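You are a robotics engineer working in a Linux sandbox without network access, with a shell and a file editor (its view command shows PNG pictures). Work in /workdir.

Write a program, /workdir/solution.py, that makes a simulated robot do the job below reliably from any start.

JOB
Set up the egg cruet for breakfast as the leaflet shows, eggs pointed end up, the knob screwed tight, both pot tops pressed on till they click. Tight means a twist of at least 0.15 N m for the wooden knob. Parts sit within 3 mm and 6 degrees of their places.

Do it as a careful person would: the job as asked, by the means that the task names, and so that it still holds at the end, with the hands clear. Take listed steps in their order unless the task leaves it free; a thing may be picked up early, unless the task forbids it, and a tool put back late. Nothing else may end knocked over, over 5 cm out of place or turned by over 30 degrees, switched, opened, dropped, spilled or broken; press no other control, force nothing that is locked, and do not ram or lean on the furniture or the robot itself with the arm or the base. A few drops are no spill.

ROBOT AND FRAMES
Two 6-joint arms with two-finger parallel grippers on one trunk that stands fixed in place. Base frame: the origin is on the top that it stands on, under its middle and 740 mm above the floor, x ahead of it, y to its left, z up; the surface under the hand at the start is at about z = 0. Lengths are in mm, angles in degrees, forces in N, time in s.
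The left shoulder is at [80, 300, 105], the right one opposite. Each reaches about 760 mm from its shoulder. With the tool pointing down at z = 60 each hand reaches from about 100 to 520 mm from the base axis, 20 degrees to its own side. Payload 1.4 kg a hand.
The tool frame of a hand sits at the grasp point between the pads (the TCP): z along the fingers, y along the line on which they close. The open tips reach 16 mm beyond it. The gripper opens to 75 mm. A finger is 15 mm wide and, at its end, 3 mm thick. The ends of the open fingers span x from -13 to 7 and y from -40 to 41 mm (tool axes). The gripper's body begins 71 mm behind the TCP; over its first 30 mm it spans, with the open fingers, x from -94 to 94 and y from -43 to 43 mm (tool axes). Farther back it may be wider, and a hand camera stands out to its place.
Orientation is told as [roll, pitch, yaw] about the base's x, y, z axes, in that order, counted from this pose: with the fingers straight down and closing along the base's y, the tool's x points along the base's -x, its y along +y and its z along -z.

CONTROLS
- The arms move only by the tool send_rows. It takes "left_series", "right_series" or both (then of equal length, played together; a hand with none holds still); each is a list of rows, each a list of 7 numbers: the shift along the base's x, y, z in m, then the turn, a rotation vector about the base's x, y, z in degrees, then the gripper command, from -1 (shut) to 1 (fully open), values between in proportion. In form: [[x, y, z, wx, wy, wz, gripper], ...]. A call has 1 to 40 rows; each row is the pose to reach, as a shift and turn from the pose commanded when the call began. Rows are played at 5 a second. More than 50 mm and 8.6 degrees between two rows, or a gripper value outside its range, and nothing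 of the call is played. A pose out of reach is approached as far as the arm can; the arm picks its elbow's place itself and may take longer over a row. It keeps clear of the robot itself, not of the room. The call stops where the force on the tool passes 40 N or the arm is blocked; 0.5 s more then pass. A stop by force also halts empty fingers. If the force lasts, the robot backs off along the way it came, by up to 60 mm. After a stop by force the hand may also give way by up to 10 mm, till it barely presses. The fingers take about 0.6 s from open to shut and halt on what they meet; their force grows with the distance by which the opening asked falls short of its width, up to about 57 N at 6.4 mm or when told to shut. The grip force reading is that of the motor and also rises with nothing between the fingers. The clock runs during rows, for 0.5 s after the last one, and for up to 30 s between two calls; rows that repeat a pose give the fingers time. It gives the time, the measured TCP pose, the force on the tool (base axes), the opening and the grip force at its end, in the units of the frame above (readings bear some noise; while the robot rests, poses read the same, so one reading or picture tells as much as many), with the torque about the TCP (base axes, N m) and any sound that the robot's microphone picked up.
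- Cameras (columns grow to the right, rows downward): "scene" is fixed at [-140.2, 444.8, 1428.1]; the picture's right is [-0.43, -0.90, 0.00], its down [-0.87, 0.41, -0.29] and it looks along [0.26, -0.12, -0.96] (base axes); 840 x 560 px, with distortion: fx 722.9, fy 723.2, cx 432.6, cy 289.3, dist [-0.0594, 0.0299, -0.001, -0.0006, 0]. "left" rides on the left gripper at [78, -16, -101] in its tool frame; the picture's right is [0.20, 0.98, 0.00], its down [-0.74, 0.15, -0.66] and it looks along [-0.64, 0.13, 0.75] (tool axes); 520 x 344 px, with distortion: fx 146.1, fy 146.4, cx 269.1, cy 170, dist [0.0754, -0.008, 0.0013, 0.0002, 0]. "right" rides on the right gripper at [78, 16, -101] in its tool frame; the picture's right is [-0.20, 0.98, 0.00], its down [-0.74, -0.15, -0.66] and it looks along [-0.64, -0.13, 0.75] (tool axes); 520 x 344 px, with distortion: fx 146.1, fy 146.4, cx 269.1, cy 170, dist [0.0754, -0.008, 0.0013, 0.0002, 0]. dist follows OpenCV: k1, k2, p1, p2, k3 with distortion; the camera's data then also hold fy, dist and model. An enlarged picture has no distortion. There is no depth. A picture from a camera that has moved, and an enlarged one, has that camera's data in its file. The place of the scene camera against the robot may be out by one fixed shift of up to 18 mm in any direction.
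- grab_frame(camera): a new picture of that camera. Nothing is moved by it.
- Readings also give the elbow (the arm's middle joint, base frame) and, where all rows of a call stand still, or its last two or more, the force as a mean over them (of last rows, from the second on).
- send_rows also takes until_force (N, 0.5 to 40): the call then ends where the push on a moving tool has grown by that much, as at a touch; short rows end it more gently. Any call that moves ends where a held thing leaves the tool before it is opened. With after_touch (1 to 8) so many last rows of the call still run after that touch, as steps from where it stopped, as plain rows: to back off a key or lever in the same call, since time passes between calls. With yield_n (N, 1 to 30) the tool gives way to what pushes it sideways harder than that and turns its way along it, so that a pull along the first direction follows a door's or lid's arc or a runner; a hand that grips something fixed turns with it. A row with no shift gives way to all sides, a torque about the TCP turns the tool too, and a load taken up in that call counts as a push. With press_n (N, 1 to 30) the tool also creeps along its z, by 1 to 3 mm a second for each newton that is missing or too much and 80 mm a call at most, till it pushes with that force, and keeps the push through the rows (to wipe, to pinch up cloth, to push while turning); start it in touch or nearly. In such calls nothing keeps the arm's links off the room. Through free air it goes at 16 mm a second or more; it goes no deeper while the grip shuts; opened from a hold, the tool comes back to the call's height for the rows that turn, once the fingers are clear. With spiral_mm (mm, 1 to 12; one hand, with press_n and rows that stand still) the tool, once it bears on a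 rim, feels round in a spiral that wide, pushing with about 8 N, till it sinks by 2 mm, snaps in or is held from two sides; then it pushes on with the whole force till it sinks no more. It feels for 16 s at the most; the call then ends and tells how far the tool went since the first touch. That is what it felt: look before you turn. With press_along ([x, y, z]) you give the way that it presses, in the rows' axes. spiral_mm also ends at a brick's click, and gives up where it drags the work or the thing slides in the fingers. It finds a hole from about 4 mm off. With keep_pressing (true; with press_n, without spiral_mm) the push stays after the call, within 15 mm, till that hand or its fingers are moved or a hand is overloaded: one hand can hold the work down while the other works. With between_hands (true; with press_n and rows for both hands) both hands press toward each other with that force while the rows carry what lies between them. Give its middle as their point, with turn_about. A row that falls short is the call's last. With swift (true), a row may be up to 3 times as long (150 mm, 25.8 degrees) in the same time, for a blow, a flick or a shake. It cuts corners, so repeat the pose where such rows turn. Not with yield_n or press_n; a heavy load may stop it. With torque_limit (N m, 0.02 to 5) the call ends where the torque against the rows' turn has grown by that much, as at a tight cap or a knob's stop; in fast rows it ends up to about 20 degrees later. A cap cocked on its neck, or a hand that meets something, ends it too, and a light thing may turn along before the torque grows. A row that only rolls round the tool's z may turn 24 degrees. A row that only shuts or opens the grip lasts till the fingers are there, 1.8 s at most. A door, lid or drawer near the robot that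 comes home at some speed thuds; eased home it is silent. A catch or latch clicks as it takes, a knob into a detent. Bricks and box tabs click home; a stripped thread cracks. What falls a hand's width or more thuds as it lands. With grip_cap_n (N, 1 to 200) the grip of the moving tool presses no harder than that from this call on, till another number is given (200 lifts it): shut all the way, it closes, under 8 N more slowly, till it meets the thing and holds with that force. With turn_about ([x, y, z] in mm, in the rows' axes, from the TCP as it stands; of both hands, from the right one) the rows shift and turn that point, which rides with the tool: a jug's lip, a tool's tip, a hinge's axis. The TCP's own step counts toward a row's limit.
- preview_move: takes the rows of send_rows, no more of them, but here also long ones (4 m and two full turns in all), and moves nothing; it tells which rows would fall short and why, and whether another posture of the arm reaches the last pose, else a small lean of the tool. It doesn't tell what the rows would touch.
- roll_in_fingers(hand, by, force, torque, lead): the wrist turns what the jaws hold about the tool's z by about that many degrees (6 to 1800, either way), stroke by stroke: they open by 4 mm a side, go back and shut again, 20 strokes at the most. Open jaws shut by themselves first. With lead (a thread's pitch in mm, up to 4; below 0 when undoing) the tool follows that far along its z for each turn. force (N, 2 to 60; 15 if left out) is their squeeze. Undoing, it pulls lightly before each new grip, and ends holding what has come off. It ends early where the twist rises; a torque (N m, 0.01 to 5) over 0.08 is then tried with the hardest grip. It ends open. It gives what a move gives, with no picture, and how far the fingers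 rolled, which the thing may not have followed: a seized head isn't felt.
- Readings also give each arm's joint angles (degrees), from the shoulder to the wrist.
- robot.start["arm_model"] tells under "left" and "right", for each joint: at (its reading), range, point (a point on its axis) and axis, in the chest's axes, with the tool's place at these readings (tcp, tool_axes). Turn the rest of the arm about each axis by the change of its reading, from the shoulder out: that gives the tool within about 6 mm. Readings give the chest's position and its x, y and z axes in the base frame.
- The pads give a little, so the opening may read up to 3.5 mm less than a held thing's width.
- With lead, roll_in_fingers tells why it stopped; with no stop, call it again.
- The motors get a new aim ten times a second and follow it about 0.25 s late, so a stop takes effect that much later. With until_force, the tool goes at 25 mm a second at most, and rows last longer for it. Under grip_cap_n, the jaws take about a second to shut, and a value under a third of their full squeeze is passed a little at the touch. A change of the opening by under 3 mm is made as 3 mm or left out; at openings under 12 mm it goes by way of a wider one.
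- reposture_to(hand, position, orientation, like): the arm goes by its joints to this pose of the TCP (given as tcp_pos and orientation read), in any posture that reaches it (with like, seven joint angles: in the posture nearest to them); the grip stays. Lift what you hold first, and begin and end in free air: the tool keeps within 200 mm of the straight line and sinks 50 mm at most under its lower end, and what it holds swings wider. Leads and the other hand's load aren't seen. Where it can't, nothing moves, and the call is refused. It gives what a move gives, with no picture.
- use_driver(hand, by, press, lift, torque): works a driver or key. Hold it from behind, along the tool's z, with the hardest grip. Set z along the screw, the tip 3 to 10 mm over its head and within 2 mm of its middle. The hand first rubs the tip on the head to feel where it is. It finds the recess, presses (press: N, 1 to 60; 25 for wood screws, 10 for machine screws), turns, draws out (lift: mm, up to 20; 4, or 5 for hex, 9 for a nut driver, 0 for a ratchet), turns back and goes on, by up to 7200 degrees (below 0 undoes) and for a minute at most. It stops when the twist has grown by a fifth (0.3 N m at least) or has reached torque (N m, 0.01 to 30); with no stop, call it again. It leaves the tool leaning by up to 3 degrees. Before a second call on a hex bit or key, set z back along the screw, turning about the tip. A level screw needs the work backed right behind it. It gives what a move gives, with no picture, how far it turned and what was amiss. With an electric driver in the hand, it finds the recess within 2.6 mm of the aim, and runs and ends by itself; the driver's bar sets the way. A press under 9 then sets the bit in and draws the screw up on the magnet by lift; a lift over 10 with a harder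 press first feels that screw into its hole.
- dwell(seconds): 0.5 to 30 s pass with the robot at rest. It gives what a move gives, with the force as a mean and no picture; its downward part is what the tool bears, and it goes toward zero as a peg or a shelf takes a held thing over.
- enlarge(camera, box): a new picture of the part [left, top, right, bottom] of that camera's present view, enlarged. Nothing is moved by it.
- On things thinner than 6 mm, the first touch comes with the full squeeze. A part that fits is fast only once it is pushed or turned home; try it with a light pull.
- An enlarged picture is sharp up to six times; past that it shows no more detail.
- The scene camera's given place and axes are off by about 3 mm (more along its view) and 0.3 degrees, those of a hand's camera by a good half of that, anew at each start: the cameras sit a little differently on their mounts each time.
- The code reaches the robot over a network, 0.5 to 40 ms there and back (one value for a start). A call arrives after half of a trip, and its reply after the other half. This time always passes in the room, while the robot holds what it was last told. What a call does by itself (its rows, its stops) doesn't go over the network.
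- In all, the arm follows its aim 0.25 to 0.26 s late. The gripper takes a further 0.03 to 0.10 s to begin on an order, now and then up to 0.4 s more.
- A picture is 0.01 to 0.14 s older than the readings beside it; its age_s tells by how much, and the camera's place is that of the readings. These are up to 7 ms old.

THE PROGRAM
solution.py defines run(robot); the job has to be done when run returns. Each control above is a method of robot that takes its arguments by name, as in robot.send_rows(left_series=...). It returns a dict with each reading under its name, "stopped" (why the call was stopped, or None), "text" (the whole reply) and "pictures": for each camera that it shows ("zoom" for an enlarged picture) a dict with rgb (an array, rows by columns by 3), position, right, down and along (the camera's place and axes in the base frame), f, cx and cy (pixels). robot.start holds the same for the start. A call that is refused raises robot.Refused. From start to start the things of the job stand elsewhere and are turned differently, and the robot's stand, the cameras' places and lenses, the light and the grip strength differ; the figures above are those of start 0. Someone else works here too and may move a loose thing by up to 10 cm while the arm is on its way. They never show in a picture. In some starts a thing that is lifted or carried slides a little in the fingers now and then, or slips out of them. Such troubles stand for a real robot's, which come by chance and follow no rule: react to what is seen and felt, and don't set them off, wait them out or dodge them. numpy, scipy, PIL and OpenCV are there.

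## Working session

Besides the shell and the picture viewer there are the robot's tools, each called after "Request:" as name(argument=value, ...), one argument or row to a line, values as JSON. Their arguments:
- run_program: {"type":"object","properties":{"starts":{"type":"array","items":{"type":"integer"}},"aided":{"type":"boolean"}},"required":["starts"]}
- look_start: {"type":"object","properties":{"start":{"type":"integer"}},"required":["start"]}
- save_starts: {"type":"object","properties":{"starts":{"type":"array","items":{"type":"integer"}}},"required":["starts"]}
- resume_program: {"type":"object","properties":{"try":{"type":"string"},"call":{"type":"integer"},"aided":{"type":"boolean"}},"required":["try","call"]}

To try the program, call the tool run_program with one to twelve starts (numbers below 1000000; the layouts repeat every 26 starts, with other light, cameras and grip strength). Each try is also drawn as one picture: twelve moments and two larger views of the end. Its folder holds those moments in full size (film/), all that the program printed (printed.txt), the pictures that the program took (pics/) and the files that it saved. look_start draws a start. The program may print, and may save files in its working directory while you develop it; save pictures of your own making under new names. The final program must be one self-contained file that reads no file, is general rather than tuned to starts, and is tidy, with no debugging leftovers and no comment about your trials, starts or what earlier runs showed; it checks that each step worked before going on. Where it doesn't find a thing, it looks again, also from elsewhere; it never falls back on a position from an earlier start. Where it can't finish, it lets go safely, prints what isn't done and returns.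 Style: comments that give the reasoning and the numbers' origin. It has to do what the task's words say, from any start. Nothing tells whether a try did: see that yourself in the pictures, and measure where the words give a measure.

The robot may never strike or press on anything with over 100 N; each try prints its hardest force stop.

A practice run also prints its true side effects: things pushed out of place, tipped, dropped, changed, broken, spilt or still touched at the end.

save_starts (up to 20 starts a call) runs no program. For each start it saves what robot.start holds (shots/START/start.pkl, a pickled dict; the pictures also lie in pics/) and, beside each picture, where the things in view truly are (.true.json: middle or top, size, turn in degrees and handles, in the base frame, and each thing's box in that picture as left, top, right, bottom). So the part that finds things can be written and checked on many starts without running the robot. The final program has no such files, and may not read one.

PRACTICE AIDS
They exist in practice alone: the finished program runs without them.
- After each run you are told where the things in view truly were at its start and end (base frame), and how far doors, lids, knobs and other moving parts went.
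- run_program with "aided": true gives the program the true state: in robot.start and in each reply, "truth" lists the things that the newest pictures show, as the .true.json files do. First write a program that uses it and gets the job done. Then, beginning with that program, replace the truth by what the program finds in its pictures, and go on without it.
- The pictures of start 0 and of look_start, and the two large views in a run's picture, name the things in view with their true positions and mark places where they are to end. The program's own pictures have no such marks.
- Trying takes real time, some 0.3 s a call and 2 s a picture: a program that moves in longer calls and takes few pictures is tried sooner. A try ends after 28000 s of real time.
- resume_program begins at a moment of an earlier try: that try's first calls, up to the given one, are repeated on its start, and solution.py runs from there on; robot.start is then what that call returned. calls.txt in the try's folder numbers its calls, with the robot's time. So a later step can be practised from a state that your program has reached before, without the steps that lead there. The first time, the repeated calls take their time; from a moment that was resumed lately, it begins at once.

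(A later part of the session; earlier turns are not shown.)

```bash
cd /workdir && cat src/a_kin.py src/b_shapes.py
```

```text
import collections
import copy
import functools
import itertools

import cv2
import numpy as np
from numpy.linalg import inv, norm
from scipy import linalg, ndimage
from scipy.sparse.csgraph import dijkstra
from scipy.spatial import ConvexHull, cKDTree
from scipy.spatial.transform import Rotation

# ---------------------------------------------------------------- poses and kinematics

X, Y, Z = np.eye(3)
SIDE = {"left": 1.0, "right": -1.0}


class Trouble(Exception):
    """A step did not go as planned."""


class Lost(Trouble):
    """The pictures do not show what was expected."""


class Slipped(Trouble):
    """A part is no longer in the fingers."""


class Hopeless(Lost):
    """Even a full search found nothing."""


def rot(vector):
    """Rotation matrices of rotation vectors in degrees."""
    vector = np.radians(np.asarray(vector, float))
    return Rotation.from_rotvec(vector.reshape(-1, 3)).as_matrix().reshape(vector.shape + (3,))


def rotvec(matrix):
    vector = Rotation.from_matrix(matrix[..., :3, :3].reshape(-1, 3, 3)).as_rotvec()
    return np.degrees(vector).reshape(matrix.shape[:-2] + (3,))


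def unit(v):
    v = np.asarray(v, float)
    return v / np.maximum(norm(v, axis=-1, keepdims=True), 1e-12)


def wrap(angle, period=360.0):
    return (angle + period / 2) % period - period / 2


def grid(*axes):
    return np.stack(np.meshgrid(*axes, indexing="ij"), -1).reshape(-1, len(axes)).astype(float)


def frame(p=(0, 0, 0), R=np.eye(3)):
    """4 x 4 poses; like most helpers here it takes one or a whole stack."""
    p = np.asarray(p, float)
    pose = np.zeros(np.broadcast_shapes(p.shape[:-1], R.shape[:-2]) + (4, 4))
    pose[..., :3, :3], pose[..., :3, 3], pose[..., 3, 3] = R, p, 1.0
    return pose


def turn(axis, angle):
    return frame(R=rot(np.multiply.outer(angle, axis)))


def shift(axis, length):
    return frame(np.multiply.outer(length, axis))


def carry(pose, points):
    return np.asarray(points, float) @ pose[..., :3, :3].swapaxes(-1, -2) + pose[..., None, :3, 3]


def change(start, end):
    """Shift and rotation vector from one pose to another, in base axes."""
    return np.concatenate([end[..., :3, 3] - start[..., :3, 3], rotvec(end @ inv(start))], -1)


def moved(pose, by):
    return frame(pose[..., :3, 3] + by[..., :3], rot(by[..., 3:]) @ pose[..., :3, :3])


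def yaw_of(pose):
    return np.degrees(np.arctan2(-pose[..., 0, 1], pose[..., 1, 1]))


def tilt_of(pose):
    return np.degrees(np.arccos(np.clip(pose[..., 2, 2], -1, 1)))


FINGERS_DOWN = turn(Y, 180.0)


def aim(heading, lean):
    """Jaws closing level; the fingers point down and by `lean` toward the heading."""
    return turn(Z, heading) @ turn(Y, -np.asarray(lean)) @ FINGERS_DOWN


# From robot.start["arm_model"]: the way from joint to joint with upper arm upright, forearm level and
# fingers down; each joint's axis, its angle in that posture, and its range.
LINKS = np.array([(0, 0, 105), (20, 0, 0), (0, 0, 264), (245, 0, 60), (0, 0, -74), (0, 0, 0), (-44, 0, -166.25)])
AXES = np.array([Z, Y, Y, Y, X, Z])
SQUARE = np.array([0, 0, 90, 90, 0, 0])
LOW, HIGH = np.array([-148, -88, 2, -88, -88, -118]), np.array([148, 118, 175, 88, 88, 118])
UPPER, FORE, DROP = norm(LINKS[2:5], axis=1)
FORE_BEND = np.degrees(np.arctan2(LINKS[3, 2], LINKS[3, 0]))


def chain(q):
    """Poses of the six joints and then of the tool, from the arm's foot."""
    poses = [np.eye(4)]
    for k in range(6):
        poses.append(poses[-1] @ frame(LINKS[k]) @ turn(AXES[k], q[..., k] - SQUARE[k]))
    return poses[1:] + [poses[-1] @ frame(LINKS[6]) @ FINGERS_DOWN]


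def joints_for(tool):
    """The inverse of `chain`, elbow up; a pose out of reach gives a stretched elbow."""
    wrist = tool @ inv(frame(LINKS[6]) @ FINGERS_DOWN)
    x, y, z = np.moveaxis(wrist[..., :3, 3] - LINKS[0], -1, 0)
    swing = np.arctan2(y, x)
    M = turn(Z, -np.degrees(swing)) @ wrist
    pitch, roll = np.arctan2(M[..., 0, 2], M[..., 2, 2]), np.arctan2(M[..., 1, 0], M[..., 1, 1])
    tilt = np.arcsin(np.clip(-M[..., 1, 2], -1, 1))
    r, z = np.hypot(x, y) - LINKS[1, 0] + DROP * np.sin(pitch), z + DROP * np.cos(pitch)
    bend = np.arccos(np.clip((r * r + z * z - UPPER ** 2 - FORE ** 2) / (2 * UPPER * FORE), -1, 1))
    shoulder = np.arctan2(r, z) - np.arctan2(FORE * np.sin(bend), UPPER + FORE * np.cos(bend))
    elbow = bend + np.radians(FORE_BEND)
    return np.degrees(np.stack([swing, shoulder, elbow, np.pi + pitch - shoulder - elbow, tilt, roll], -1))


def slack(q):
    """Degrees left to the nearest joint stop, or to the nearly stretched elbow."""
    return np.minimum(np.minimum(q - LOW, HIGH - q).min(-1), (q[..., 2] - FORE_BEND - 10.0) / 3)


# ---------------------------------------------------------------- shapes

class Solid:
    """An (r, z) outline swept round the z axis, round a rectangle (`core`), or with mitred corners.

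    The outline runs anticlockwise: out along the bottom, up the side, in along the top.
    """

    def __init__(self, outline, core=(0.0, 0.0), mitred=False, at=(0, 0, 0), axes=np.eye(3), crease=40.0):
        self.outline = np.array(outline, float)
        self.core, self.mitred, self.crease = np.array(core, float), mitred, crease
        self.at, self.inverse = np.array(at, float), inv(axes)
        corners = np.array([[1, 1], [-1, 1], [-1, -1], [1, -1]], float)
        if mitred:
            centres, spokes = corners * self.core, corners
        else:
            quarter = np.linspace(0, np.pi / 2, 18, endpoint=bool(self.core.any()))
            angles = np.concatenate([quarter + k * np.pi / 2 for k in range(4)])
            centres, spokes = np.repeat(corners * self.core, 18, axis=0), np.c_[np.cos(angles), np.sin(angles)]
        r, z = self.outline.T
        xy = centres + r[:, None, None] * spokes
        mesh = np.dstack([xy, np.repeat(z[:, None], len(spokes), 1)]) @ np.transpose(axes) + self.at
        dr, dz = (np.roll(self.outline, -1, 0) - self.outline).T
        out = unit(spokes + np.roll(spokes, -1, 0))
        normal = unit(np.dstack([dz[:, None, None] * out, np.repeat(-dr[:, None], len(out), 1)]) @ self.inverse)
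        ring = np.repeat((r > 0)[:, None], len(out), 1)
        meridian = ring | np.roll(ring, -1, 0)
        a = np.r_[mesh[ring], mesh[meridian]]
        b = np.r_[np.roll(mesh, -1, 1)[ring], np.roll(mesh, -1, 0)[meridian]]
        n1 = np.r_[normal[ring], normal[meridian]]
        n2 = np.r_[np.roll(normal, 1, 0)[ring], np.roll(normal, 1, 1)[meridian]]
        bend = np.degrees(np.arccos(np.clip((n1 * n2).sum(1), -1, 1)))
        pieces = np.ceil(norm(b - a, axis=1) / 9.7).astype(int) * (bend > 0.01)
        i = np.repeat(np.arange(len(a)), pieces)
        self.step = (b - a)[i] / pieces[i, None]
        self.start = a[i] + self.step * (np.arange(len(i)) - np.repeat(np.cumsum(pieces) - pieces, pieces))[:, None]
        self.n1, self.n2, self.sharp = n1[i], n2[i], bend[i] > crease
        self.low, self.high = mesh.min((0, 1)), mesh.max((0, 1))
        self.table = None

    def carried(self, pose):
        return Solid(self.outline, self.core, self.mitred, carry(pose, [self.at])[0], pose[:3, :3] @ inv(self.inverse), self.crease)

    def edges(self, eye):
        """Indices of the edge pieces that are outline or a visible crease from `eye`."""
        sight = eye - self.start
        front1, front2 = (sight * self.n1).sum(1) > 0, (sight * self.n2).sum(1) > 0
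        return np.flatnonzero((front1 != front2) | (self.sharp & front1))

    def distance(self, points):
        """Signed distance, read from a table over (r, z) with 0.2 mm cells."""
        if self.table is None:
            self.z0 = self.outline[:, 1].min() - 4.0
            size = ((self.outline.max(0) + 4.0 - [0, self.z0]) * 5).astype(int)
            mask = np.zeros(size[::-1], np.uint8)
            cv2.fillPoly(mask, [np.round((self.outline - [0, self.z0]) * 5).astype(np.int32)], 1)
            self.table = (ndimage.distance_transform_edt(1 - mask) - np.maximum(ndimage.distance_transform_edt(mask) - 1, 0)) / 5
        p = (points - self.at) @ self.inverse.T
        x, y = np.maximum(np.abs(p[..., 0]) - self.core[0], 0), np.maximum(np.abs(p[..., 1]) - self.core[1], 0)
        r, z = (np.maximum(x, y) if self.mitred else np.hypot(x, y)) * 5, (p[..., 2] - self.z0) * 5
        ri, zi = np.minimum(r, self.table.shape[1] - 1), np.clip(z, 0, self.table.shape[0] - 1)
        return self.table[(zi + 0.5).astype(int), (ri + 0.5).astype(int)] + np.hypot(r - ri, z - zi) / 5


class Hull:
    """A convex solid that only hides things or gets in their way."""

    def __init__(self, points):
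        self.points = np.array(points, float)
        self.planes = np.unique(ConvexHull(self.points).equations.round(6), axis=0)
        self.low, self.high = self.points.min(0), self.points.max(0)

    def distance(self, points):
        return (points @ self.planes[:, :3].T + self.planes[:, 3]).max(-1)


def box(half_x, half_y, z0, z1, **more):
    r = min(half_x, half_y)
    return Solid([(0, z0), (r, z0), (r, z1), (0, z1)], (half_x - r, half_y - r), True, **more)


def blocked(solid, points, eye, margin):
    """Which sight lines from `points` to `eye` pass through the solid, grown by `margin`."""
    ray = eye - points
    ray[ray == 0] = 1e-9
    grow = max(margin, 0.0)
    t1, t2 = (solid.low - grow - points) / ray, (solid.high + grow - points) / ray
    enter, leave = np.maximum(np.minimum(t1, t2).max(1), 0), np.minimum(np.maximum(t1, t2).min(1), 1)
    hit = leave > enter
    if hit.any():
        t = enter[hit, None] + (leave - enter)[hit, None] * np.linspace(0.02, 0.98, 28)
        hit[hit] = solid.distance(points[hit, None] + t[..., None] * ray[hit, None]).min(1) < margin
    return hit


class Thing:
    """Solids with a pose. `doubt` is how far that may be off: x, y, z in mm, then the turns in degrees."""

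    def __init__(self, kind, pose=np.eye(4), doubt=(0.0,) * 6, solids=None, margin=-0.3, name=None):
        self.kind, self.name, self.pose = kind, name or kind, pose
        self.doubt, self.margin = np.array(doubt, float), margin
        self.solids = solids or SHAPES.get(kind)
        self.parent = self.seat = None
        self.score, self.count, self.colour, self.known = 0.0, 0, np.zeros(3), True

    @property
    def p(self):
        return self.pose[:3, 3]

    @property
    def R(self):
        return self.pose[:3, :3]

    @property
    def root(self):
        """The lowest thing of the stack that this one sits in."""
        return self.seat.host.root if self.seat else self

    def local(self, points):
        return (points - self.p) @ self.R

    def world(self, points):
        return np.asarray(points, float) @ self.R.T + self.p

    def hides(self, points, eye):
        points, eye = self.local(points), self.local(eye)
        return np.any([blocked(s, points, eye, self.margin) for s in self.solids], axis=0)

    def distance(self, points):
        points = self.local(points)
        return np.min([s.distance(points) for s in self.solids], axis=0)

    def skin(self, spacing):
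        return np.concatenate([skin(s, spacing) for s in self.solids])


class Seat:
    """A place for a part, fixed to a host; the last `depth` mm of the way into it are guided."""

    def __init__(self, host, local, depth=0.0):
        self.host, self.local, self.depth = host, local, depth

    def __eq__(self, other):
        return other is not None and self.host is other.host and np.allclose(self.local, other.local)

    @property
    def pose(self):
        return self.host.pose @ self.local


@functools.lru_cache(maxsize=200)
def skin(solid, spacing):
    """Points on a solid's surface, about `spacing` apart."""
    fine = min(spacing, max(1.5, (solid.high - solid.low).min() / 12))
    points = grid(*[np.linspace(a, b, int((b - a) / fine) + 2) for a, b in zip(solid.low, solid.high)])
    depth = -np.concatenate([solid.distance(some) for some in np.array_split(points, 8)])
    points = points[(depth > -0.5) & (depth < fine)]
    return points[np.unique(np.round(points / spacing), axis=0, return_index=True)[1]] if spacing > fine else points


def egg_outline():
    s = np.sin(np.radians(np.linspace(-90, 90, 37)))
    return np.c_[20.68 * np.sqrt(1 - s * s) * (1 - 0.11 * s), 27.5 * (1 + s)]


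# All sizes were measured in enlarged pictures of the parts. Each part's frame is under its middle, z up.
PLATE, RING_X, PEG_XY, ROD_TOP, SLOT_X, COLLAR, TRAY_FLOOR = 14.0, 98.0, 48.0, 125.0, 36.0, 72.0, 4.0
KNOB_HOME = 113.0  # over the table: plate 14, column 82, gallery 17
SHAPES = {
    "base": [Solid([(0, 8), (45.5, 8), (45.5, 14.3), (44, 15.3), (42.5, 14.3), (42.5, PLATE), (0, PLATE)], (79, 34), crease=80),
             box(3.75, 3.75, PLATE, 111.4),
             Solid([(0, 111.4), (2.85, 111.4), (2.85, ROD_TOP - 1), (1.85, ROD_TOP), (0, ROD_TOP)], crease=80)]
    + [Solid([(16.5, PLATE), (19.7, PLATE), (19.7, 23.2), (16.5, 23.2)], at=(x, 0, 0)) for x in (RING_X, -RING_X)]
    + [Solid([(0, PLATE), (3.5, PLATE), (3.5, 25.8), (2.3, 27), (0, 27)], at=p) for p in PEG_XY * grid((1, -1), (1, -1), 0)],
    "tray": [Solid([(0, 0), (10.6, 0), (12.4, 9.2), (10.9, 10.4), (9.4, 9.2), (8.4, 5.5), (6.4, TRAY_FLOOR), (0, TRAY_FLOOR)],
                   (137.7, 117.7), crease=89)],
    "column": [Solid([(5.8, 0), (15, 0), (15, 3), (8.8, 8.3), (8.8, 37.7), (12.1, 40.5), (8.8, 48), (8.8, 75.9), (11, 82), (5.8, 82)],
                     crease=20)],
    "cup": [Solid([(0, 0), (16.8, 0), (16.8, 3.1), (7.65, 9), (7.65, 19.5), (16.1, 26.7), (22.2, 33), (23.9, 41), (24.25, 45),
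                   (21.3, 45), (19, 34), (11, 27), (0, 27)], crease=70)],
    "egg": [Solid(egg_outline())],
    "nest": [Solid([(13.7, 0), (16.2, 0), (22.5, 11.7), (19.4, 11.7)])],
    "pot": [Solid([(0, 0), (15, 0), (16, 1), (16, 45), (15, 46), (12, 46), (12, 52.8), (10.8, 54), (0, 54)], crease=60)],
    "top": [Solid([(0, 0), (16, 0), (16, 12.7), (14.5, 15.85), (9, 19.4), (0, 20)], crease=70)],
    "knob": [Solid([(0, 0), (8.9, 0), (8.9, 13.7), (12.85, 16.1), (12.85, 26.8), (12.5, 27.8), (3.4, 35.2), (0, 35.2)], crease=85)],
    "gallery": [box(42.5, 9, 0, 6), box(9, 42.5, 0, 6), Solid([(4.1, 0), (10.55, 0), (10.55, 17), (4.1, 17)], mitred=True)]
    + [Solid([(2.67, 5.95), (2.68, 5.95), (2.67, 6)], (0, 2.33), True, SLOT_X * R[:, 0], R, 179)
       for R in rot(np.outer(range(0, 360, 90), Z))],
    "block": [box(10.9, 94.8, 0, 75.8)],
    "spoon": [Solid([(0, 0), (10.6, 0), (10.6, 1.2), (8, 3.8), (4, 5.5), (0, 6)], at=(-2.75, 0, 89.7),
                    axes=np.array([[0, 0, 1], [1, 0, 0], [0, 1.49, 0]]), crease=70),
              box(1.6, 7.4, COLLAR, COLLAR + 3.5),
              Solid([(0, 0), (1.7, 0), (3.2, 4.5), (3.2, COLLAR), (0, COLLAR)], mitred=True, axes=np.diag([0.41, 1, 1]))]
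    # The handle's tip is small but must find the slot, so it is listed thrice more to weigh in the fit.
    + [Solid([(0, 0), (1.7, 0), (3.2, 4.5), (0, 12)], mitred=True, axes=np.diag([0.41, 1, 1]), crease=179)] * 3,
    "leaflet": [box(1.5, 210.4, 0, 302.5)],
    "stand": [Solid([(0, 0), (55, 0), (55, 45), (42, 45), (42, 90), (0, 90)]), box(55, 70, 470, 690, at=(-110, 0, 0)),
              Solid([(0, 0), (22, 0), (22, 430), (0, 430)], at=(0, 0, 70), axes=rot(-19 * Y))]
    + [box(35, 100, 0, 3, at=(60, y, 0)) for y in (300, -300)]
    + [Solid([(0, 0), (38, 0), (38, 70), (50, 70), (50, 145), (0, 145)], at=(60, y, 0)) for y in (300, -300)],
}

# A finger's sections along the tool's z: z, then x from and to, then y from and to, counted out from the pad.
FINGER = np.array([(16, -5, 4, 0, 3), (-8, -19, 8, 0, 6.5), (-24, -36, 9.5, 0.8, 11), (-40, -55, 11, 1.5, 18), (-62, -95, 12, 3, 27)])
PALM = [Hull(grid((-95, 14), (-44, 44), (-62, -100))), Hull(grid((-78, -10), (-34, 34), (-100, -200)))]
LENS = Hull(grid((68, 98), (-32, 32), (-90, -125)))


def fingertips(width):
    """The last 40 mm of both fingers as they look in a picture, in the tool's frame."""
    return [Thing("finger", frame((1.21, side * (width / 2 + 1.33), 14.46)),
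                  solids=[Solid([(0, -39.5), (4.47, -39.5), (1.39, 0), (0, 0)], (-0.612, 0), True,
                                axes=np.array([[6.88, 0, 0.542], [0, 1, -0.1085 * side], [0, 0, 1]]), crease=179)])
            for side in (1, -1)]


def hand_solids(width):
    return PALM + [Hull([(x, side * (width / 2 + y), row[0]) for row in pair for x in row[1:3] for y in row[3:]])
                   for side in (1, -1) for pair in zip(FINGER, FINGER[1:])]


@functools.lru_cache(maxsize=None)
def hand_points(width):
    """Points on the hand, close together near the tips, for finding what it would touch."""
    points = []
    for z in (16, 11, 5, -2, -10, -18, -27, -36, -45, -54, -62):
        x0, x1, y0, y1 = (np.interp(-z, -FINGER[:, 0], column) for column in FINGER.T[1:])
        sides = np.outer((1, -1), (width / 2 + y0, width / 2 + y1)).ravel()
        points.append(grid(np.linspace(x0, x1, int((x1 - x0) / 12) + 2), sides, z))
    return np.concatenate(points + [skin(PALM[0], 20.0), skin(PALM[1], 30.0), skin(LENS, 18.0), LENS.points, PALM[0].points])


class Relief:
    """The height of everything on the table. The hand always comes from above, so that is all it must know."""

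    CELL, CORNER, SIZE = 2.0, np.array([-500.0, -1000.0]), (700, 1000)

    def __init__(self, things):
        self.maps = {0: np.zeros(self.SIZE, np.float32)}
        for thing in things:
            points = thing.world(thing.skin(1.5))
            np.maximum.at(self.maps[0], self.cells(points), points[:, 2].astype(np.float32))

    def cells(self, points):
        cell = np.clip(((points[..., :2] - self.CORNER) / self.CELL + 0.5).astype(int), 0, np.array(self.SIZE) - 1)
        return cell[..., 0], cell[..., 1]

    def gap(self, points, margin):
        """How high each point is over the highest thing within `margin` of it."""
        if margin not in self.maps:
            disc = cv2.getStructuringElement(cv2.MORPH_ELLIPSE, (2 * int(margin / self.CELL) + 1,) * 2)
            self.maps[margin] = cv2.dilate(self.maps[0], disc)
        return points[..., 2] - self.maps[margin][self.cells(points)]
```

```bash
cd /workdir && cat src/c_vision.py src/d_arm.py
```

```text
# ---------------------------------------------------------------- fitting shapes to pictures

def camera_pose(data):
    return frame(data["position"], rot(rotvec(np.c_[data["right"], data["down"], data["along"]])))


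class Picture:
    """One image and its lens. `camera` is the pose, shared by pictures taken from one place."""

    def __init__(self, data, camera):
        self.rgb, self.camera = np.asarray(data["rgb"]), camera
        self.f = np.array([data["f"], data.get("fy", data["f"])], float)
        self.centre = np.array([data["cx"], data["cy"]], float) - 0.5
        self.dist = np.array(data.get("dist", np.zeros(5)), float)
        self.size = np.array(self.rgb.shape[1::-1])
        self.maps = {}
        # A root makes edges in dark and bright parts count alike; colour counts extra, as shine hardly alters it.
        r, g, b = cv2.split(np.sqrt(cv2.GaussianBlur(self.rgb.astype(np.float32), (0, 0), 0.8) + 12.0) * 22.0)
        self.image = cv2.merge([(r + g + b) / 3, 1.1 * (r - g), 0.6 * (r + g - 2 * b)])

    def project(self, points):
        p = self.camera.local(points)
        depth = np.maximum(p[..., 2], 1.0)
        x, y = p[..., 0] / depth, p[..., 1] / depth
        k1, k2, p1, p2, k3 = self.dist
        # The lens polynomial folds back beyond the picture's corners.
        r2 = np.minimum(x * x + y * y, 0.3 * ((self.size / self.f) ** 2).sum())
        gain = 1 + r2 * (k1 + r2 * (k2 + r2 * k3)) + np.clip(2 * p1 * y + 2 * p2 * x, -0.05, 0.05)
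        return np.stack([x * gain + p2 * r2, y * gain + p1 * r2], -1) * self.f + self.centre

    def holds(self, pixels, border=3):
        return ((pixels > border) & (pixels < self.size - 1 - border)).all(-1)

    def sample(self, pixels):
        maps = np.clip(pixels, -9, 3000).astype(np.float32)
        return cv2.remap(self.image, maps, None, cv2.INTER_LINEAR, borderMode=cv2.BORDER_REPLICATE)

    def shows(self, points, screens):
        seen = self.holds(self.project(points))
        for screen in screens:
            if seen.any():
                seen[seen] = ~screen.hides(points[seen], self.camera.p)
        return seen

    def colours(self, points):
        """Brightness against the picture's, redness and yellowness; as logarithms, so the exposure drops out."""
        pixels = np.clip(self.project(points) + 0.5, 0, self.size - 1).astype(int)
        r, g, b = np.moveaxis(np.log(self.rgb[pixels[..., 1], pixels[..., 0]] + 8.0), -1, 0)
        return np.stack([g - np.log(np.median(self.rgb[::8, ::8, 1]) + 8.0), r - g, g - b], -1)

    def edge_maps(self, slop):
        """For eight directions: is there such an edge within `slop` pixels, more than is usual around here? In percent."""
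        if slop not in self.maps:
            gx, gy = (cv2.Scharr(self.image, -1, *order, scale=1 / 32) for order in ((1, 0), (0, 1)))
            xx, yy, xy = (gx * gx).sum(2), (gy * gy).sum(2), (gx * gy).sum(2)
            power, angle = np.hypot(xx - yy, 2 * xy), np.degrees(np.arctan2(2 * xy, xx - yy)) / 2
            clear = power / (power + 3.5 ** 2 + 0.5 * cv2.dilate(power, np.ones((3, 3)))) * 1.5
            maps = []
            for k in range(8):
                m = (clear * np.exp(-(wrap(angle - 22.5 * k, 180.0) / 22.0) ** 2)).astype(np.float32)
                m = cv2.dilate(m, cv2.getStructuringElement(cv2.MORPH_ELLIPSE, (2 * slop - 1,) * 2))
                maps.append(np.pad(cv2.GaussianBlur(m, (0, 0), 0.6 * slop) - 0.7 * cv2.blur(m, (10 * slop + 5,) * 2), 1))
            self.maps[slop] = np.array([np.rint(100 * m).astype(np.int8) for m in maps])
        return self.maps[slop]

    def outline(self, thing, spacing):
        """Points every `spacing` pixels on the thing's edges, with their directions, in its own frame."""
        eye = thing.local(self.camera.p)
        chosen = [s.edges(eye) for s in thing.solids]
        start = np.concatenate([s.start[i] for s, i in zip(thing.solids, chosen)])
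        step = np.concatenate([s.step[i] for s, i in zip(thing.solids, chosen)])
        a, b = self.project(thing.world(start)), self.project(thing.world(start + step))
        length = norm(b - a, axis=1) * (self.holds(a, -25) & self.holds(b, -25))
        end = np.cumsum(length)
        marks = np.arange(spacing / 2, end[-1], spacing)
        i = np.searchsorted(end, marks)
        self.picked = (chosen, i, 1 - (end[i] - marks) / length[i])  #DEV
        return start[i] + step[i] * (1 - (end[i] - marks) / length[i])[:, None], unit(step[i])


class Edges:
    """The visible model edges of some things in one picture."""

    def __init__(self, picture, things, screens, spacing=4.0):
        self.picture, self.things = picture, things
        parts = [picture.outline(t, spacing) for t in things]
        owner = np.concatenate([np.full(len(p), k) for k, (p, _) in enumerate(parts)])
        local = np.concatenate([p for p, _ in parts])
        world = np.concatenate([t.world(p) for t, (p, _) in zip(things, parts)])
        along = np.concatenate([d @ t.R.T for t, (_, d) in zip(things, parts)])
        seen = picture.shows(world, dict.fromkeys([*things, *screens]))
        self.seen = seen  #DEV
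        self.owner, self.local, self.pixels = owner[seen], local[seen], picture.project(world[seen])
        self.along = unit(picture.project(world[seen] + 0.2 * along[seen]) - self.pixels)
        self.across = self.along[:, ::-1] * [1, -1]

    def world(self):
        R, p = np.array([t.R for t in self.things]), np.array([t.p for t in self.things])
        return np.einsum("nij,nj->ni", R[self.owner], self.local) + p[self.owner]

    def matches(self, pixels, slop):
        """How well each edge point would fit at other pixels, of which there may be many sets."""
        maps = self.picture.edge_maps(slop)
        way = np.round(np.degrees(np.arctan2(self.across[:, 1], self.across[:, 0])) / 22.5).astype(int) % 8
        column, row = (np.clip(pixels[..., k] + 1.5, 0, int(self.picture.size[k]) + 1).astype(np.int32) for k in (0, 1))
        return maps.take((way.astype(np.int32) * maps.shape[1] + row) * maps.shape[2] + column) / np.float32(100)

    def support(self, pixels, slop):
        return self.matches(pixels, slop).mean(-1)

    def weakest_support(self):
        """The support of the edges that run in the worst direction. A table's edge bears out only one direction."""
        weighted = self.across * self.matches(self.pixels, 2)[:, None]
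        return linalg.eigvalsh(weighted.T @ self.across, self.across.T @ self.across + np.eye(2))[0]

    def measure(self, reach):
        """For each point the clearest picture edges within `reach` pixels that run the same way."""
        steps = np.arange(-reach - 1.5, reach + 1.6, 0.5)
        line = self.pixels[:, None] + steps[:, None] * self.across[:, None]
        strips = [self.picture.sample(line + k * self.along[:, None]) for k in (-1.5, 0.0, 1.5)]
        mean = sum(strips) / 3
        slope = norm(mean[:, 2:] - mean[:, :-2], axis=2)
        skew = norm(strips[2] - strips[0], axis=2)[:, 1:-1] / 3
        before, here, after = slope[:, :-2], slope[:, 1:-1], slope[:, 2:]
        clear = here ** 2 / (here ** 2 + 3.0 ** 2) * np.exp(-(skew[:, 1:-1] / (0.45 * here + 0.5)) ** 2)
        clear *= (here >= before) & (here > after)
        place = steps[2:-2] + 0.25 * (after - before) / np.maximum(2 * here - before - after, 1e-6)
        best = np.argsort(-clear, axis=1)[:, :5]
        self.clear, self.place = np.take_along_axis(clear, best, 1), np.take_along_axis(place, best, 1)
        self.place[self.clear == 0] = 0.0


def spread_of(body):
    return np.diag(body.doubt) if body.doubt.ndim == 1 else body.doubt


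def fit(pictures, things, screens, free, blur=(3.0, 1.5, 0.8)):
    """Moves the `free` cameras and things, each within its doubt, till the model's edges lie on the pictures'.

    `blur` is how many pixels off an edge may lie, round by round. Returns the share of edges that were found.
    """
    spread = linalg.block_diag(*[spread_of(body) for body in free])
    spread = spread[:, spread.any(0)]
    state = np.zeros(spread.shape[1])
    for width in blur:
        sets = [e for e in (Edges(p, things, screens) for p in pictures) if len(e.owner)]
        for edges in sets:
            edges.measure(np.ceil(2.5 * width + 1))
        for _ in range(5):
            H, g = np.eye(len(state)), -state
            found, count = np.zeros(len(things)), np.zeros(len(things))
            for edges in sets:
                picture, points = edges.picture, edges.world()
                pixels = picture.project(points)
                pull = np.stack([((picture.project(points + 0.1 * d) - pixels) * edges.across).sum(1) * 10 for d in np.eye(3)], 1)
                miss = edges.place - ((pixels - edges.pixels) * edges.across).sum(1)[:, None]
                # The shapes are known to about 0.12 mm, which counts where a pixel is smaller than that.
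                variance = width ** 2 + (0.12 * norm(pull, axis=1)) ** 2
                match = edges.clear * np.exp(-0.5 * miss ** 2 / variance[:, None])
                weight = match.sum(1) / (match.sum(1) + 0.25)
                miss = (match ** 2 * miss).sum(1) / np.maximum((match ** 2).sum(1), 1e-12)
                J = np.zeros((len(points), 6 * len(free)))
                for k, body in enumerate(free):
                    sign = np.array([body in (t, t.parent) for t in things])[edges.owner] - float(body is picture.camera)
                    rows = sign != 0
                    if rows.any():
                        J[rows, 6 * k:6 * k + 6] = sign[rows, None] * np.c_[pull[rows], np.radians(np.cross(points[rows] - body.p, pull[rows]))]
                J = J @ spread
                number = np.bincount(edges.owner, minlength=len(things))
                found += np.bincount(edges.owner, match.max(1), len(things))
                count += number
                # Neighbouring points err together, so a long outline doesn't count in proportion.
                weight /= variance * np.sqrt(1 + number[edges.owner] / 40)
                H, g = H + J.T @ (J * weight[:, None]), g + J.T @ (weight * miss)
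            step = np.linalg.solve(H, g)
            state = state + step
            for body, by in zip(free, (spread @ step).reshape(-1, 6)):
                if by.any():
                    move = moved(body.pose, by) @ inv(body.pose)
                    for rider in [body] + [t for t in dict.fromkeys([*things, *screens]) if t.parent is body]:
                        rider.pose = move @ rider.pose
    covariance = spread @ np.linalg.solve(H, spread.T)
    for k, body in enumerate(free):
        body.covariance = covariance[6 * k:6 * k + 6, 6 * k:6 * k + 6]
    for thing, hits, number in zip(things, found, count):
        thing.score, thing.count = hits / max(number, 1), number
    return found.sum() / max(count.sum(), 1)


def swivel_search(picture, things, screens, pivot, span):
    """The likeliest turns of the camera about `pivot`, up to `span` degrees about each axis."""
    edges = Edges(picture, things, screens, spacing=5.0)
    arm = edges.world() - pivot
    flow = np.array([picture.project(pivot + arm @ rot(d)) - edges.pixels for d in np.eye(3)])
    turns = grid(*[np.arange(-span, span + 0.1, 1.0)] * 3)
    score = edges.support(edges.pixels + np.tensordot(turns, flow, 1), 3)
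    best = []
    for _ in range(4):
        best.append(turns[np.argmax(score)])
        score[norm(turns - best[-1], axis=1) < 2.5] = -9
    return best


SCATTER = np.random.default_rng(0).normal(size=(5000, 6)) * np.linspace(0.3, 1.6, 5000)[:, None]


def hunt(pictures, thing, screens):
    """For a thing that is farther off than `fit` can pull it: tries poses all over its doubt and keeps the best."""
    def attempt(pose):
        thing.pose = pose
        return fit(pictures, [thing], screens, [thing]) + 0.04 * (pose is start)

    start, edges = thing.pose, Edges(pictures[-1], [thing], screens, spacing=7.0)
    tries = [start]
    if len(edges.owner) > 5:
        poses = moved(start, SCATTER @ spread_of(thing).T)
        tries += list(poses[np.argsort(-edges.support(pictures[-1].project(carry(poses, edges.local)), 3))[:4]])
    attempt(max(tries, key=attempt))
# ---------------------------------------------------------------- the arms

def own_room(q):
    """How far the hand is from where the robot refuses to bring it nearer its own shoulder (fitted to preview_move)."""
    poses = chain(q)
    shoulder, elbow = poses[1][..., :3, 3], poses[2][..., :3, 3]
    lens, tips, palm = np.moveaxis(carry(poses[-1], [(78, 0, -101), (-30, 0, 19), (-34, 0, -57)]), -2, 0)
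    along = np.clip(((lens - shoulder) * (elbow - shoulder)).sum(-1, keepdims=True) / UPPER ** 2, 0, 1)
    gaps = (lens - shoulder - along * (elbow - shoulder), lens - shoulder, tips - shoulder, palm - 87 * Z)
    return np.min([norm(gap, axis=-1) - least for gap, least in zip(gaps, (62, 72, 95, 131))], axis=0)


def rows_along(corners, speed=1.0):
    """Joint angles row by row along straight legs; `speed` 1 is 30 mm or 6.5 degrees a row, eased at both ends."""
    fine = np.concatenate([np.linspace(a, b, 12) for a, b in zip(corners, corners[1:])])
    tools = chain(fine)[-1]
    steps = change(tools[:-1], tools[1:])
    way = np.r_[0, np.cumsum(np.max([norm(steps[:, :3], axis=1) / 30, norm(steps[:, 3:], axis=1) / 6.5,
                                     np.abs(np.diff(fine, axis=0)).max(1) / 9], axis=0) + 1e-9)] / speed
    strides = np.r_[0.3, 0.65, np.ones(max(int(way[-1] - 0.8), 0)), 0.6, 0.25]
    marks = np.cumsum(strides) / strides.sum() * way[-1]
    return np.stack([np.interp(marks, way, angles) for angles in fine.T], 1)


class Arm:
    """One arm, and how its true pose differs from its readings, as learnt from what its camera sees."""

    # How far off these may be at first: the foot's place and turn, the six joint zeros, the hand on the wrist.
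    DOUBT = np.array([12, 12, 8, 0.6, 0.6, 0.6, 1.2, 1.2, 1.5, 2.5, 2.5, 3.0, 0.8, 0.8, 0.8, 0.2, 0.2, 0.2])
    # What no model foretells (degrees a joint): play in the gears, most in the first, and give under load.
    PLAY = np.array([0.2, 0.12, 0.15, 0.2, 0.2, 0.2])
    # Stiffness of the joints in N mm a degree, from how far they yielded while pressing.
    SPRINGS = np.array([1400, 1400, 1400, 350, 350, 350])

    def __init__(self, robot, hand):
        self.robot, self.hand = robot, hand
        self.foot, self.heard = frame((60.0, 300.0 * SIDE[hand], 0.0)), ""
        self.note(robot.start)
        self.mount = inv(self.foot @ chain(self.q)[-1]) @ camera_pose(robot.start["pictures"][hand])
        self.errors, self.covariance, self.sightings = np.zeros(18), np.diag(self.DOUBT ** 2), []
        self.rest = np.eye(4)
        self.jaws, self.held, self.in_hand, self.album = 75.0, None, None, []

    def note(self, reply):
        def value(name):
            return np.array(reply[f"{self.hand}_{name}"], float)

        read = frame(value("tcp_pos"), Rotation.from_euler("xyz", value("orientation"), degrees=True).as_matrix())
        self.q = joints_for(inv(self.foot) @ read @ FINGERS_DOWN)
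        self.width, self.force, self.torque = float(value("width")), value("force"), value("wrist_torque")
        self.reply = reply
        self.heard += str(reply.get("heard") or "")
        if reply.get("stopped") or reply.get("heard"):  #DEV
            say("  !!", self.hand, reply.get("stopped"), reply.get("heard"), self.width, self.force)  #DEV

    @property
    def clicked(self):
        return "snap" in self.heard or "click" in self.heard

    def model(self, q, errors):
        return moved(self.foot, errors[..., :6]) @ chain(q + errors[..., 6:12])[-1] @ moved(np.eye(4), errors[..., 12:])

    def tool_at(self, q):
        return self.rest @ self.model(q, self.errors)

    @property
    def tool(self):
        return self.tool_at(self.q)

    def joints(self, tool):
        """The readings at which the tool is truly at this pose."""
        foot, wrist = self.rest @ moved(self.foot, self.errors[:6]), moved(np.eye(4), self.errors[12:])
        return joints_for(inv(foot) @ tool @ inv(wrist)) - self.errors[6:12]

    def slack(self, q):
        return np.minimum(slack(q), slack(q + self.errors[6:12]))

    def slopes(self, q):
        """The camera's poses at these readings, and how each of the errors moves them."""
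        errors = self.errors + np.r_[np.zeros((1, 18)), 0.01 * np.eye(18)]
        cameras = self.model(q[:, None], errors) @ self.mount
        return cameras[:, 0], 100 * change(cameras[:, :1], cameras[:, 1:]).swapaxes(1, 2)

    def noise(self, slopes):
        play = slopes[..., 6:12] * self.PLAY
        return play @ play.swapaxes(-1, -2) + np.diag([0.4] * 3 + [0.08] * 3) ** 2

    def camera(self):
        slopes = self.slopes(self.q[None])[1][0]
        return Thing("camera", self.tool @ self.mount, np.linalg.cholesky(slopes @ self.covariance @ slopes.T + self.noise(slopes)))

    def learn(self, camera):
        """Fits the errors to all sightings, one for each posture; what is left of the newest holds till the arm travels on."""
        self.sightings = [s for s in self.sightings if np.abs(s[0] - self.q).max() > 8] + [(self.q, camera.pose, camera.covariance)]
        q, seen, covariance = (np.array(column) for column in zip(*self.sightings))
        for step in range(4):
            cameras, slopes = self.slopes(q)
            whiten = inv(np.linalg.cholesky(4 * covariance + self.noise(slopes)))
            J, miss = whiten @ slopes, whiten @ change(cameras, seen)[..., None]
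            trust = 1 / np.sqrt(1 + (step > 1) * (miss ** 2).sum(1, keepdims=True) / 15)
            J, miss = (J * trust).reshape(-1, 18), (miss * trust).ravel()
            self.covariance = inv(J.T @ J + np.diag(self.DOUBT ** -2.0))
            self.errors = self.errors + self.covariance @ (J.T @ miss - self.errors / self.DOUBT ** 2)
        self.rest = camera.pose @ inv(self.model(self.q, self.errors) @ self.mount)

    def body(self, q):
        """Rough hulls of upper arm, forearm and hand at these readings."""
        poses = [self.foot @ pose for pose in chain(q)]
        ball = 52 * unit(grid(*[(-1, 0, 1)] * 3))
        limbs = [Hull(np.r_[ball + a[:3, 3], ball + b[:3, 3]]) for a, b in zip(poses[1:4], poses[2:5])]
        return Thing("arm", solids=limbs + [Hull(carry(poses[-1], hand_points(75)))], margin=10.0)

    def play(self, path, **options):
        """Sends joint angles as rows, counted from the readings, so that the sag under the command is kept.

        Returns False if the call was stopped. 20 rows a call stay under half a turn, as a rotation vector must.
        """
        tools = chain(np.vstack([self.q, path]))[-1]
        for k in range(0, len(tools) - 1, 20):
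            steps = change(tools[k], tools[k + 1:k + 21])
            rows = np.c_[steps[:, :3] / 1000, steps[:, 3:], np.full(len(steps), self.jaws / 37.5 - 1)]
            self.note(self.robot.send_rows(**{f"{self.hand}_series": rows.round(6).tolist()}, **options))
            if self.held and "left the tool" in str(self.reply["stopped"]):
                raise Slipped(f"the {self.held.name} has slipped out")
            if self.reply["stopped"]:
                return False
        return True

    def set_jaws(self, opening, **options):
        self.jaws = float(np.clip(opening, 0, 75))
        self.play([self.q] * 2, **options)

    def line(self, target, stride=10.0, **options):
        """A straight move, `stride` mm a row, slowing at its end. A small correction lands best as one row."""
        start = self.tool
        way = change(start, target)
        rows = max(norm(way[:3]) / stride, norm(way[3:]) / 5)
        strides = np.r_[np.ones(int(rows) + 1), [0.5, 0.25] * int(norm(way[:3]) > 4)]
        return self.play(self.joints(moved(start, np.outer(np.cumsum(strides) / strides.sum(), way))), **options)

    def settle(self, target):
        """Comes down on a nearby pose from 6 mm above it, the first joint always from the same side.

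        The joints stick and the gears have play; arriving alike each time, they also err alike.
        """
        start = self.tool
        way = change(start, shift(Z, 6.0) @ target)
        rows = int(max(norm(way[:3]) / 10, norm(way[3:]) / 5)) + 2
        lead = moved(start, np.outer(np.arange(1, rows + 1) / rows, way))
        path = self.joints(np.r_[lead, shift(Z, (6, 5, 3.7, 2.5, 1.3, 0.4, 0)) @ target])
        path[rows - 1:rows + 2, 0] += (0.7, 0.35, 0.1)
        return self.play(path)

    def rise(self, by, stride=10.0, **options):
        return self.line(shift(Z, by) @ self.tool, stride, **options)

    def levers(self):
        """How many mm the tool rises for a radian of each joint."""
        return (chain(self.q + np.degrees(1e-3) * np.eye(6))[-1][:, 2, 3] - chain(self.q)[-1][2, 3]) * 1e3

    def give(self):
        """How many mm the tool yields to a newton from below."""
        return np.radians(self.levers() ** 2 / self.SPRINGS).sum()

    def bear(self, newtons):
        """Presses straight down by so much more. Merely aiming lower would also push the soft arm's hand sideways."""
        rows = int(abs(newtons) / 2.5) + 1
        return self.play(self.q - np.outer(np.arange(1, rows + 1) / rows, newtons * self.levers() / self.SPRINGS))
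```

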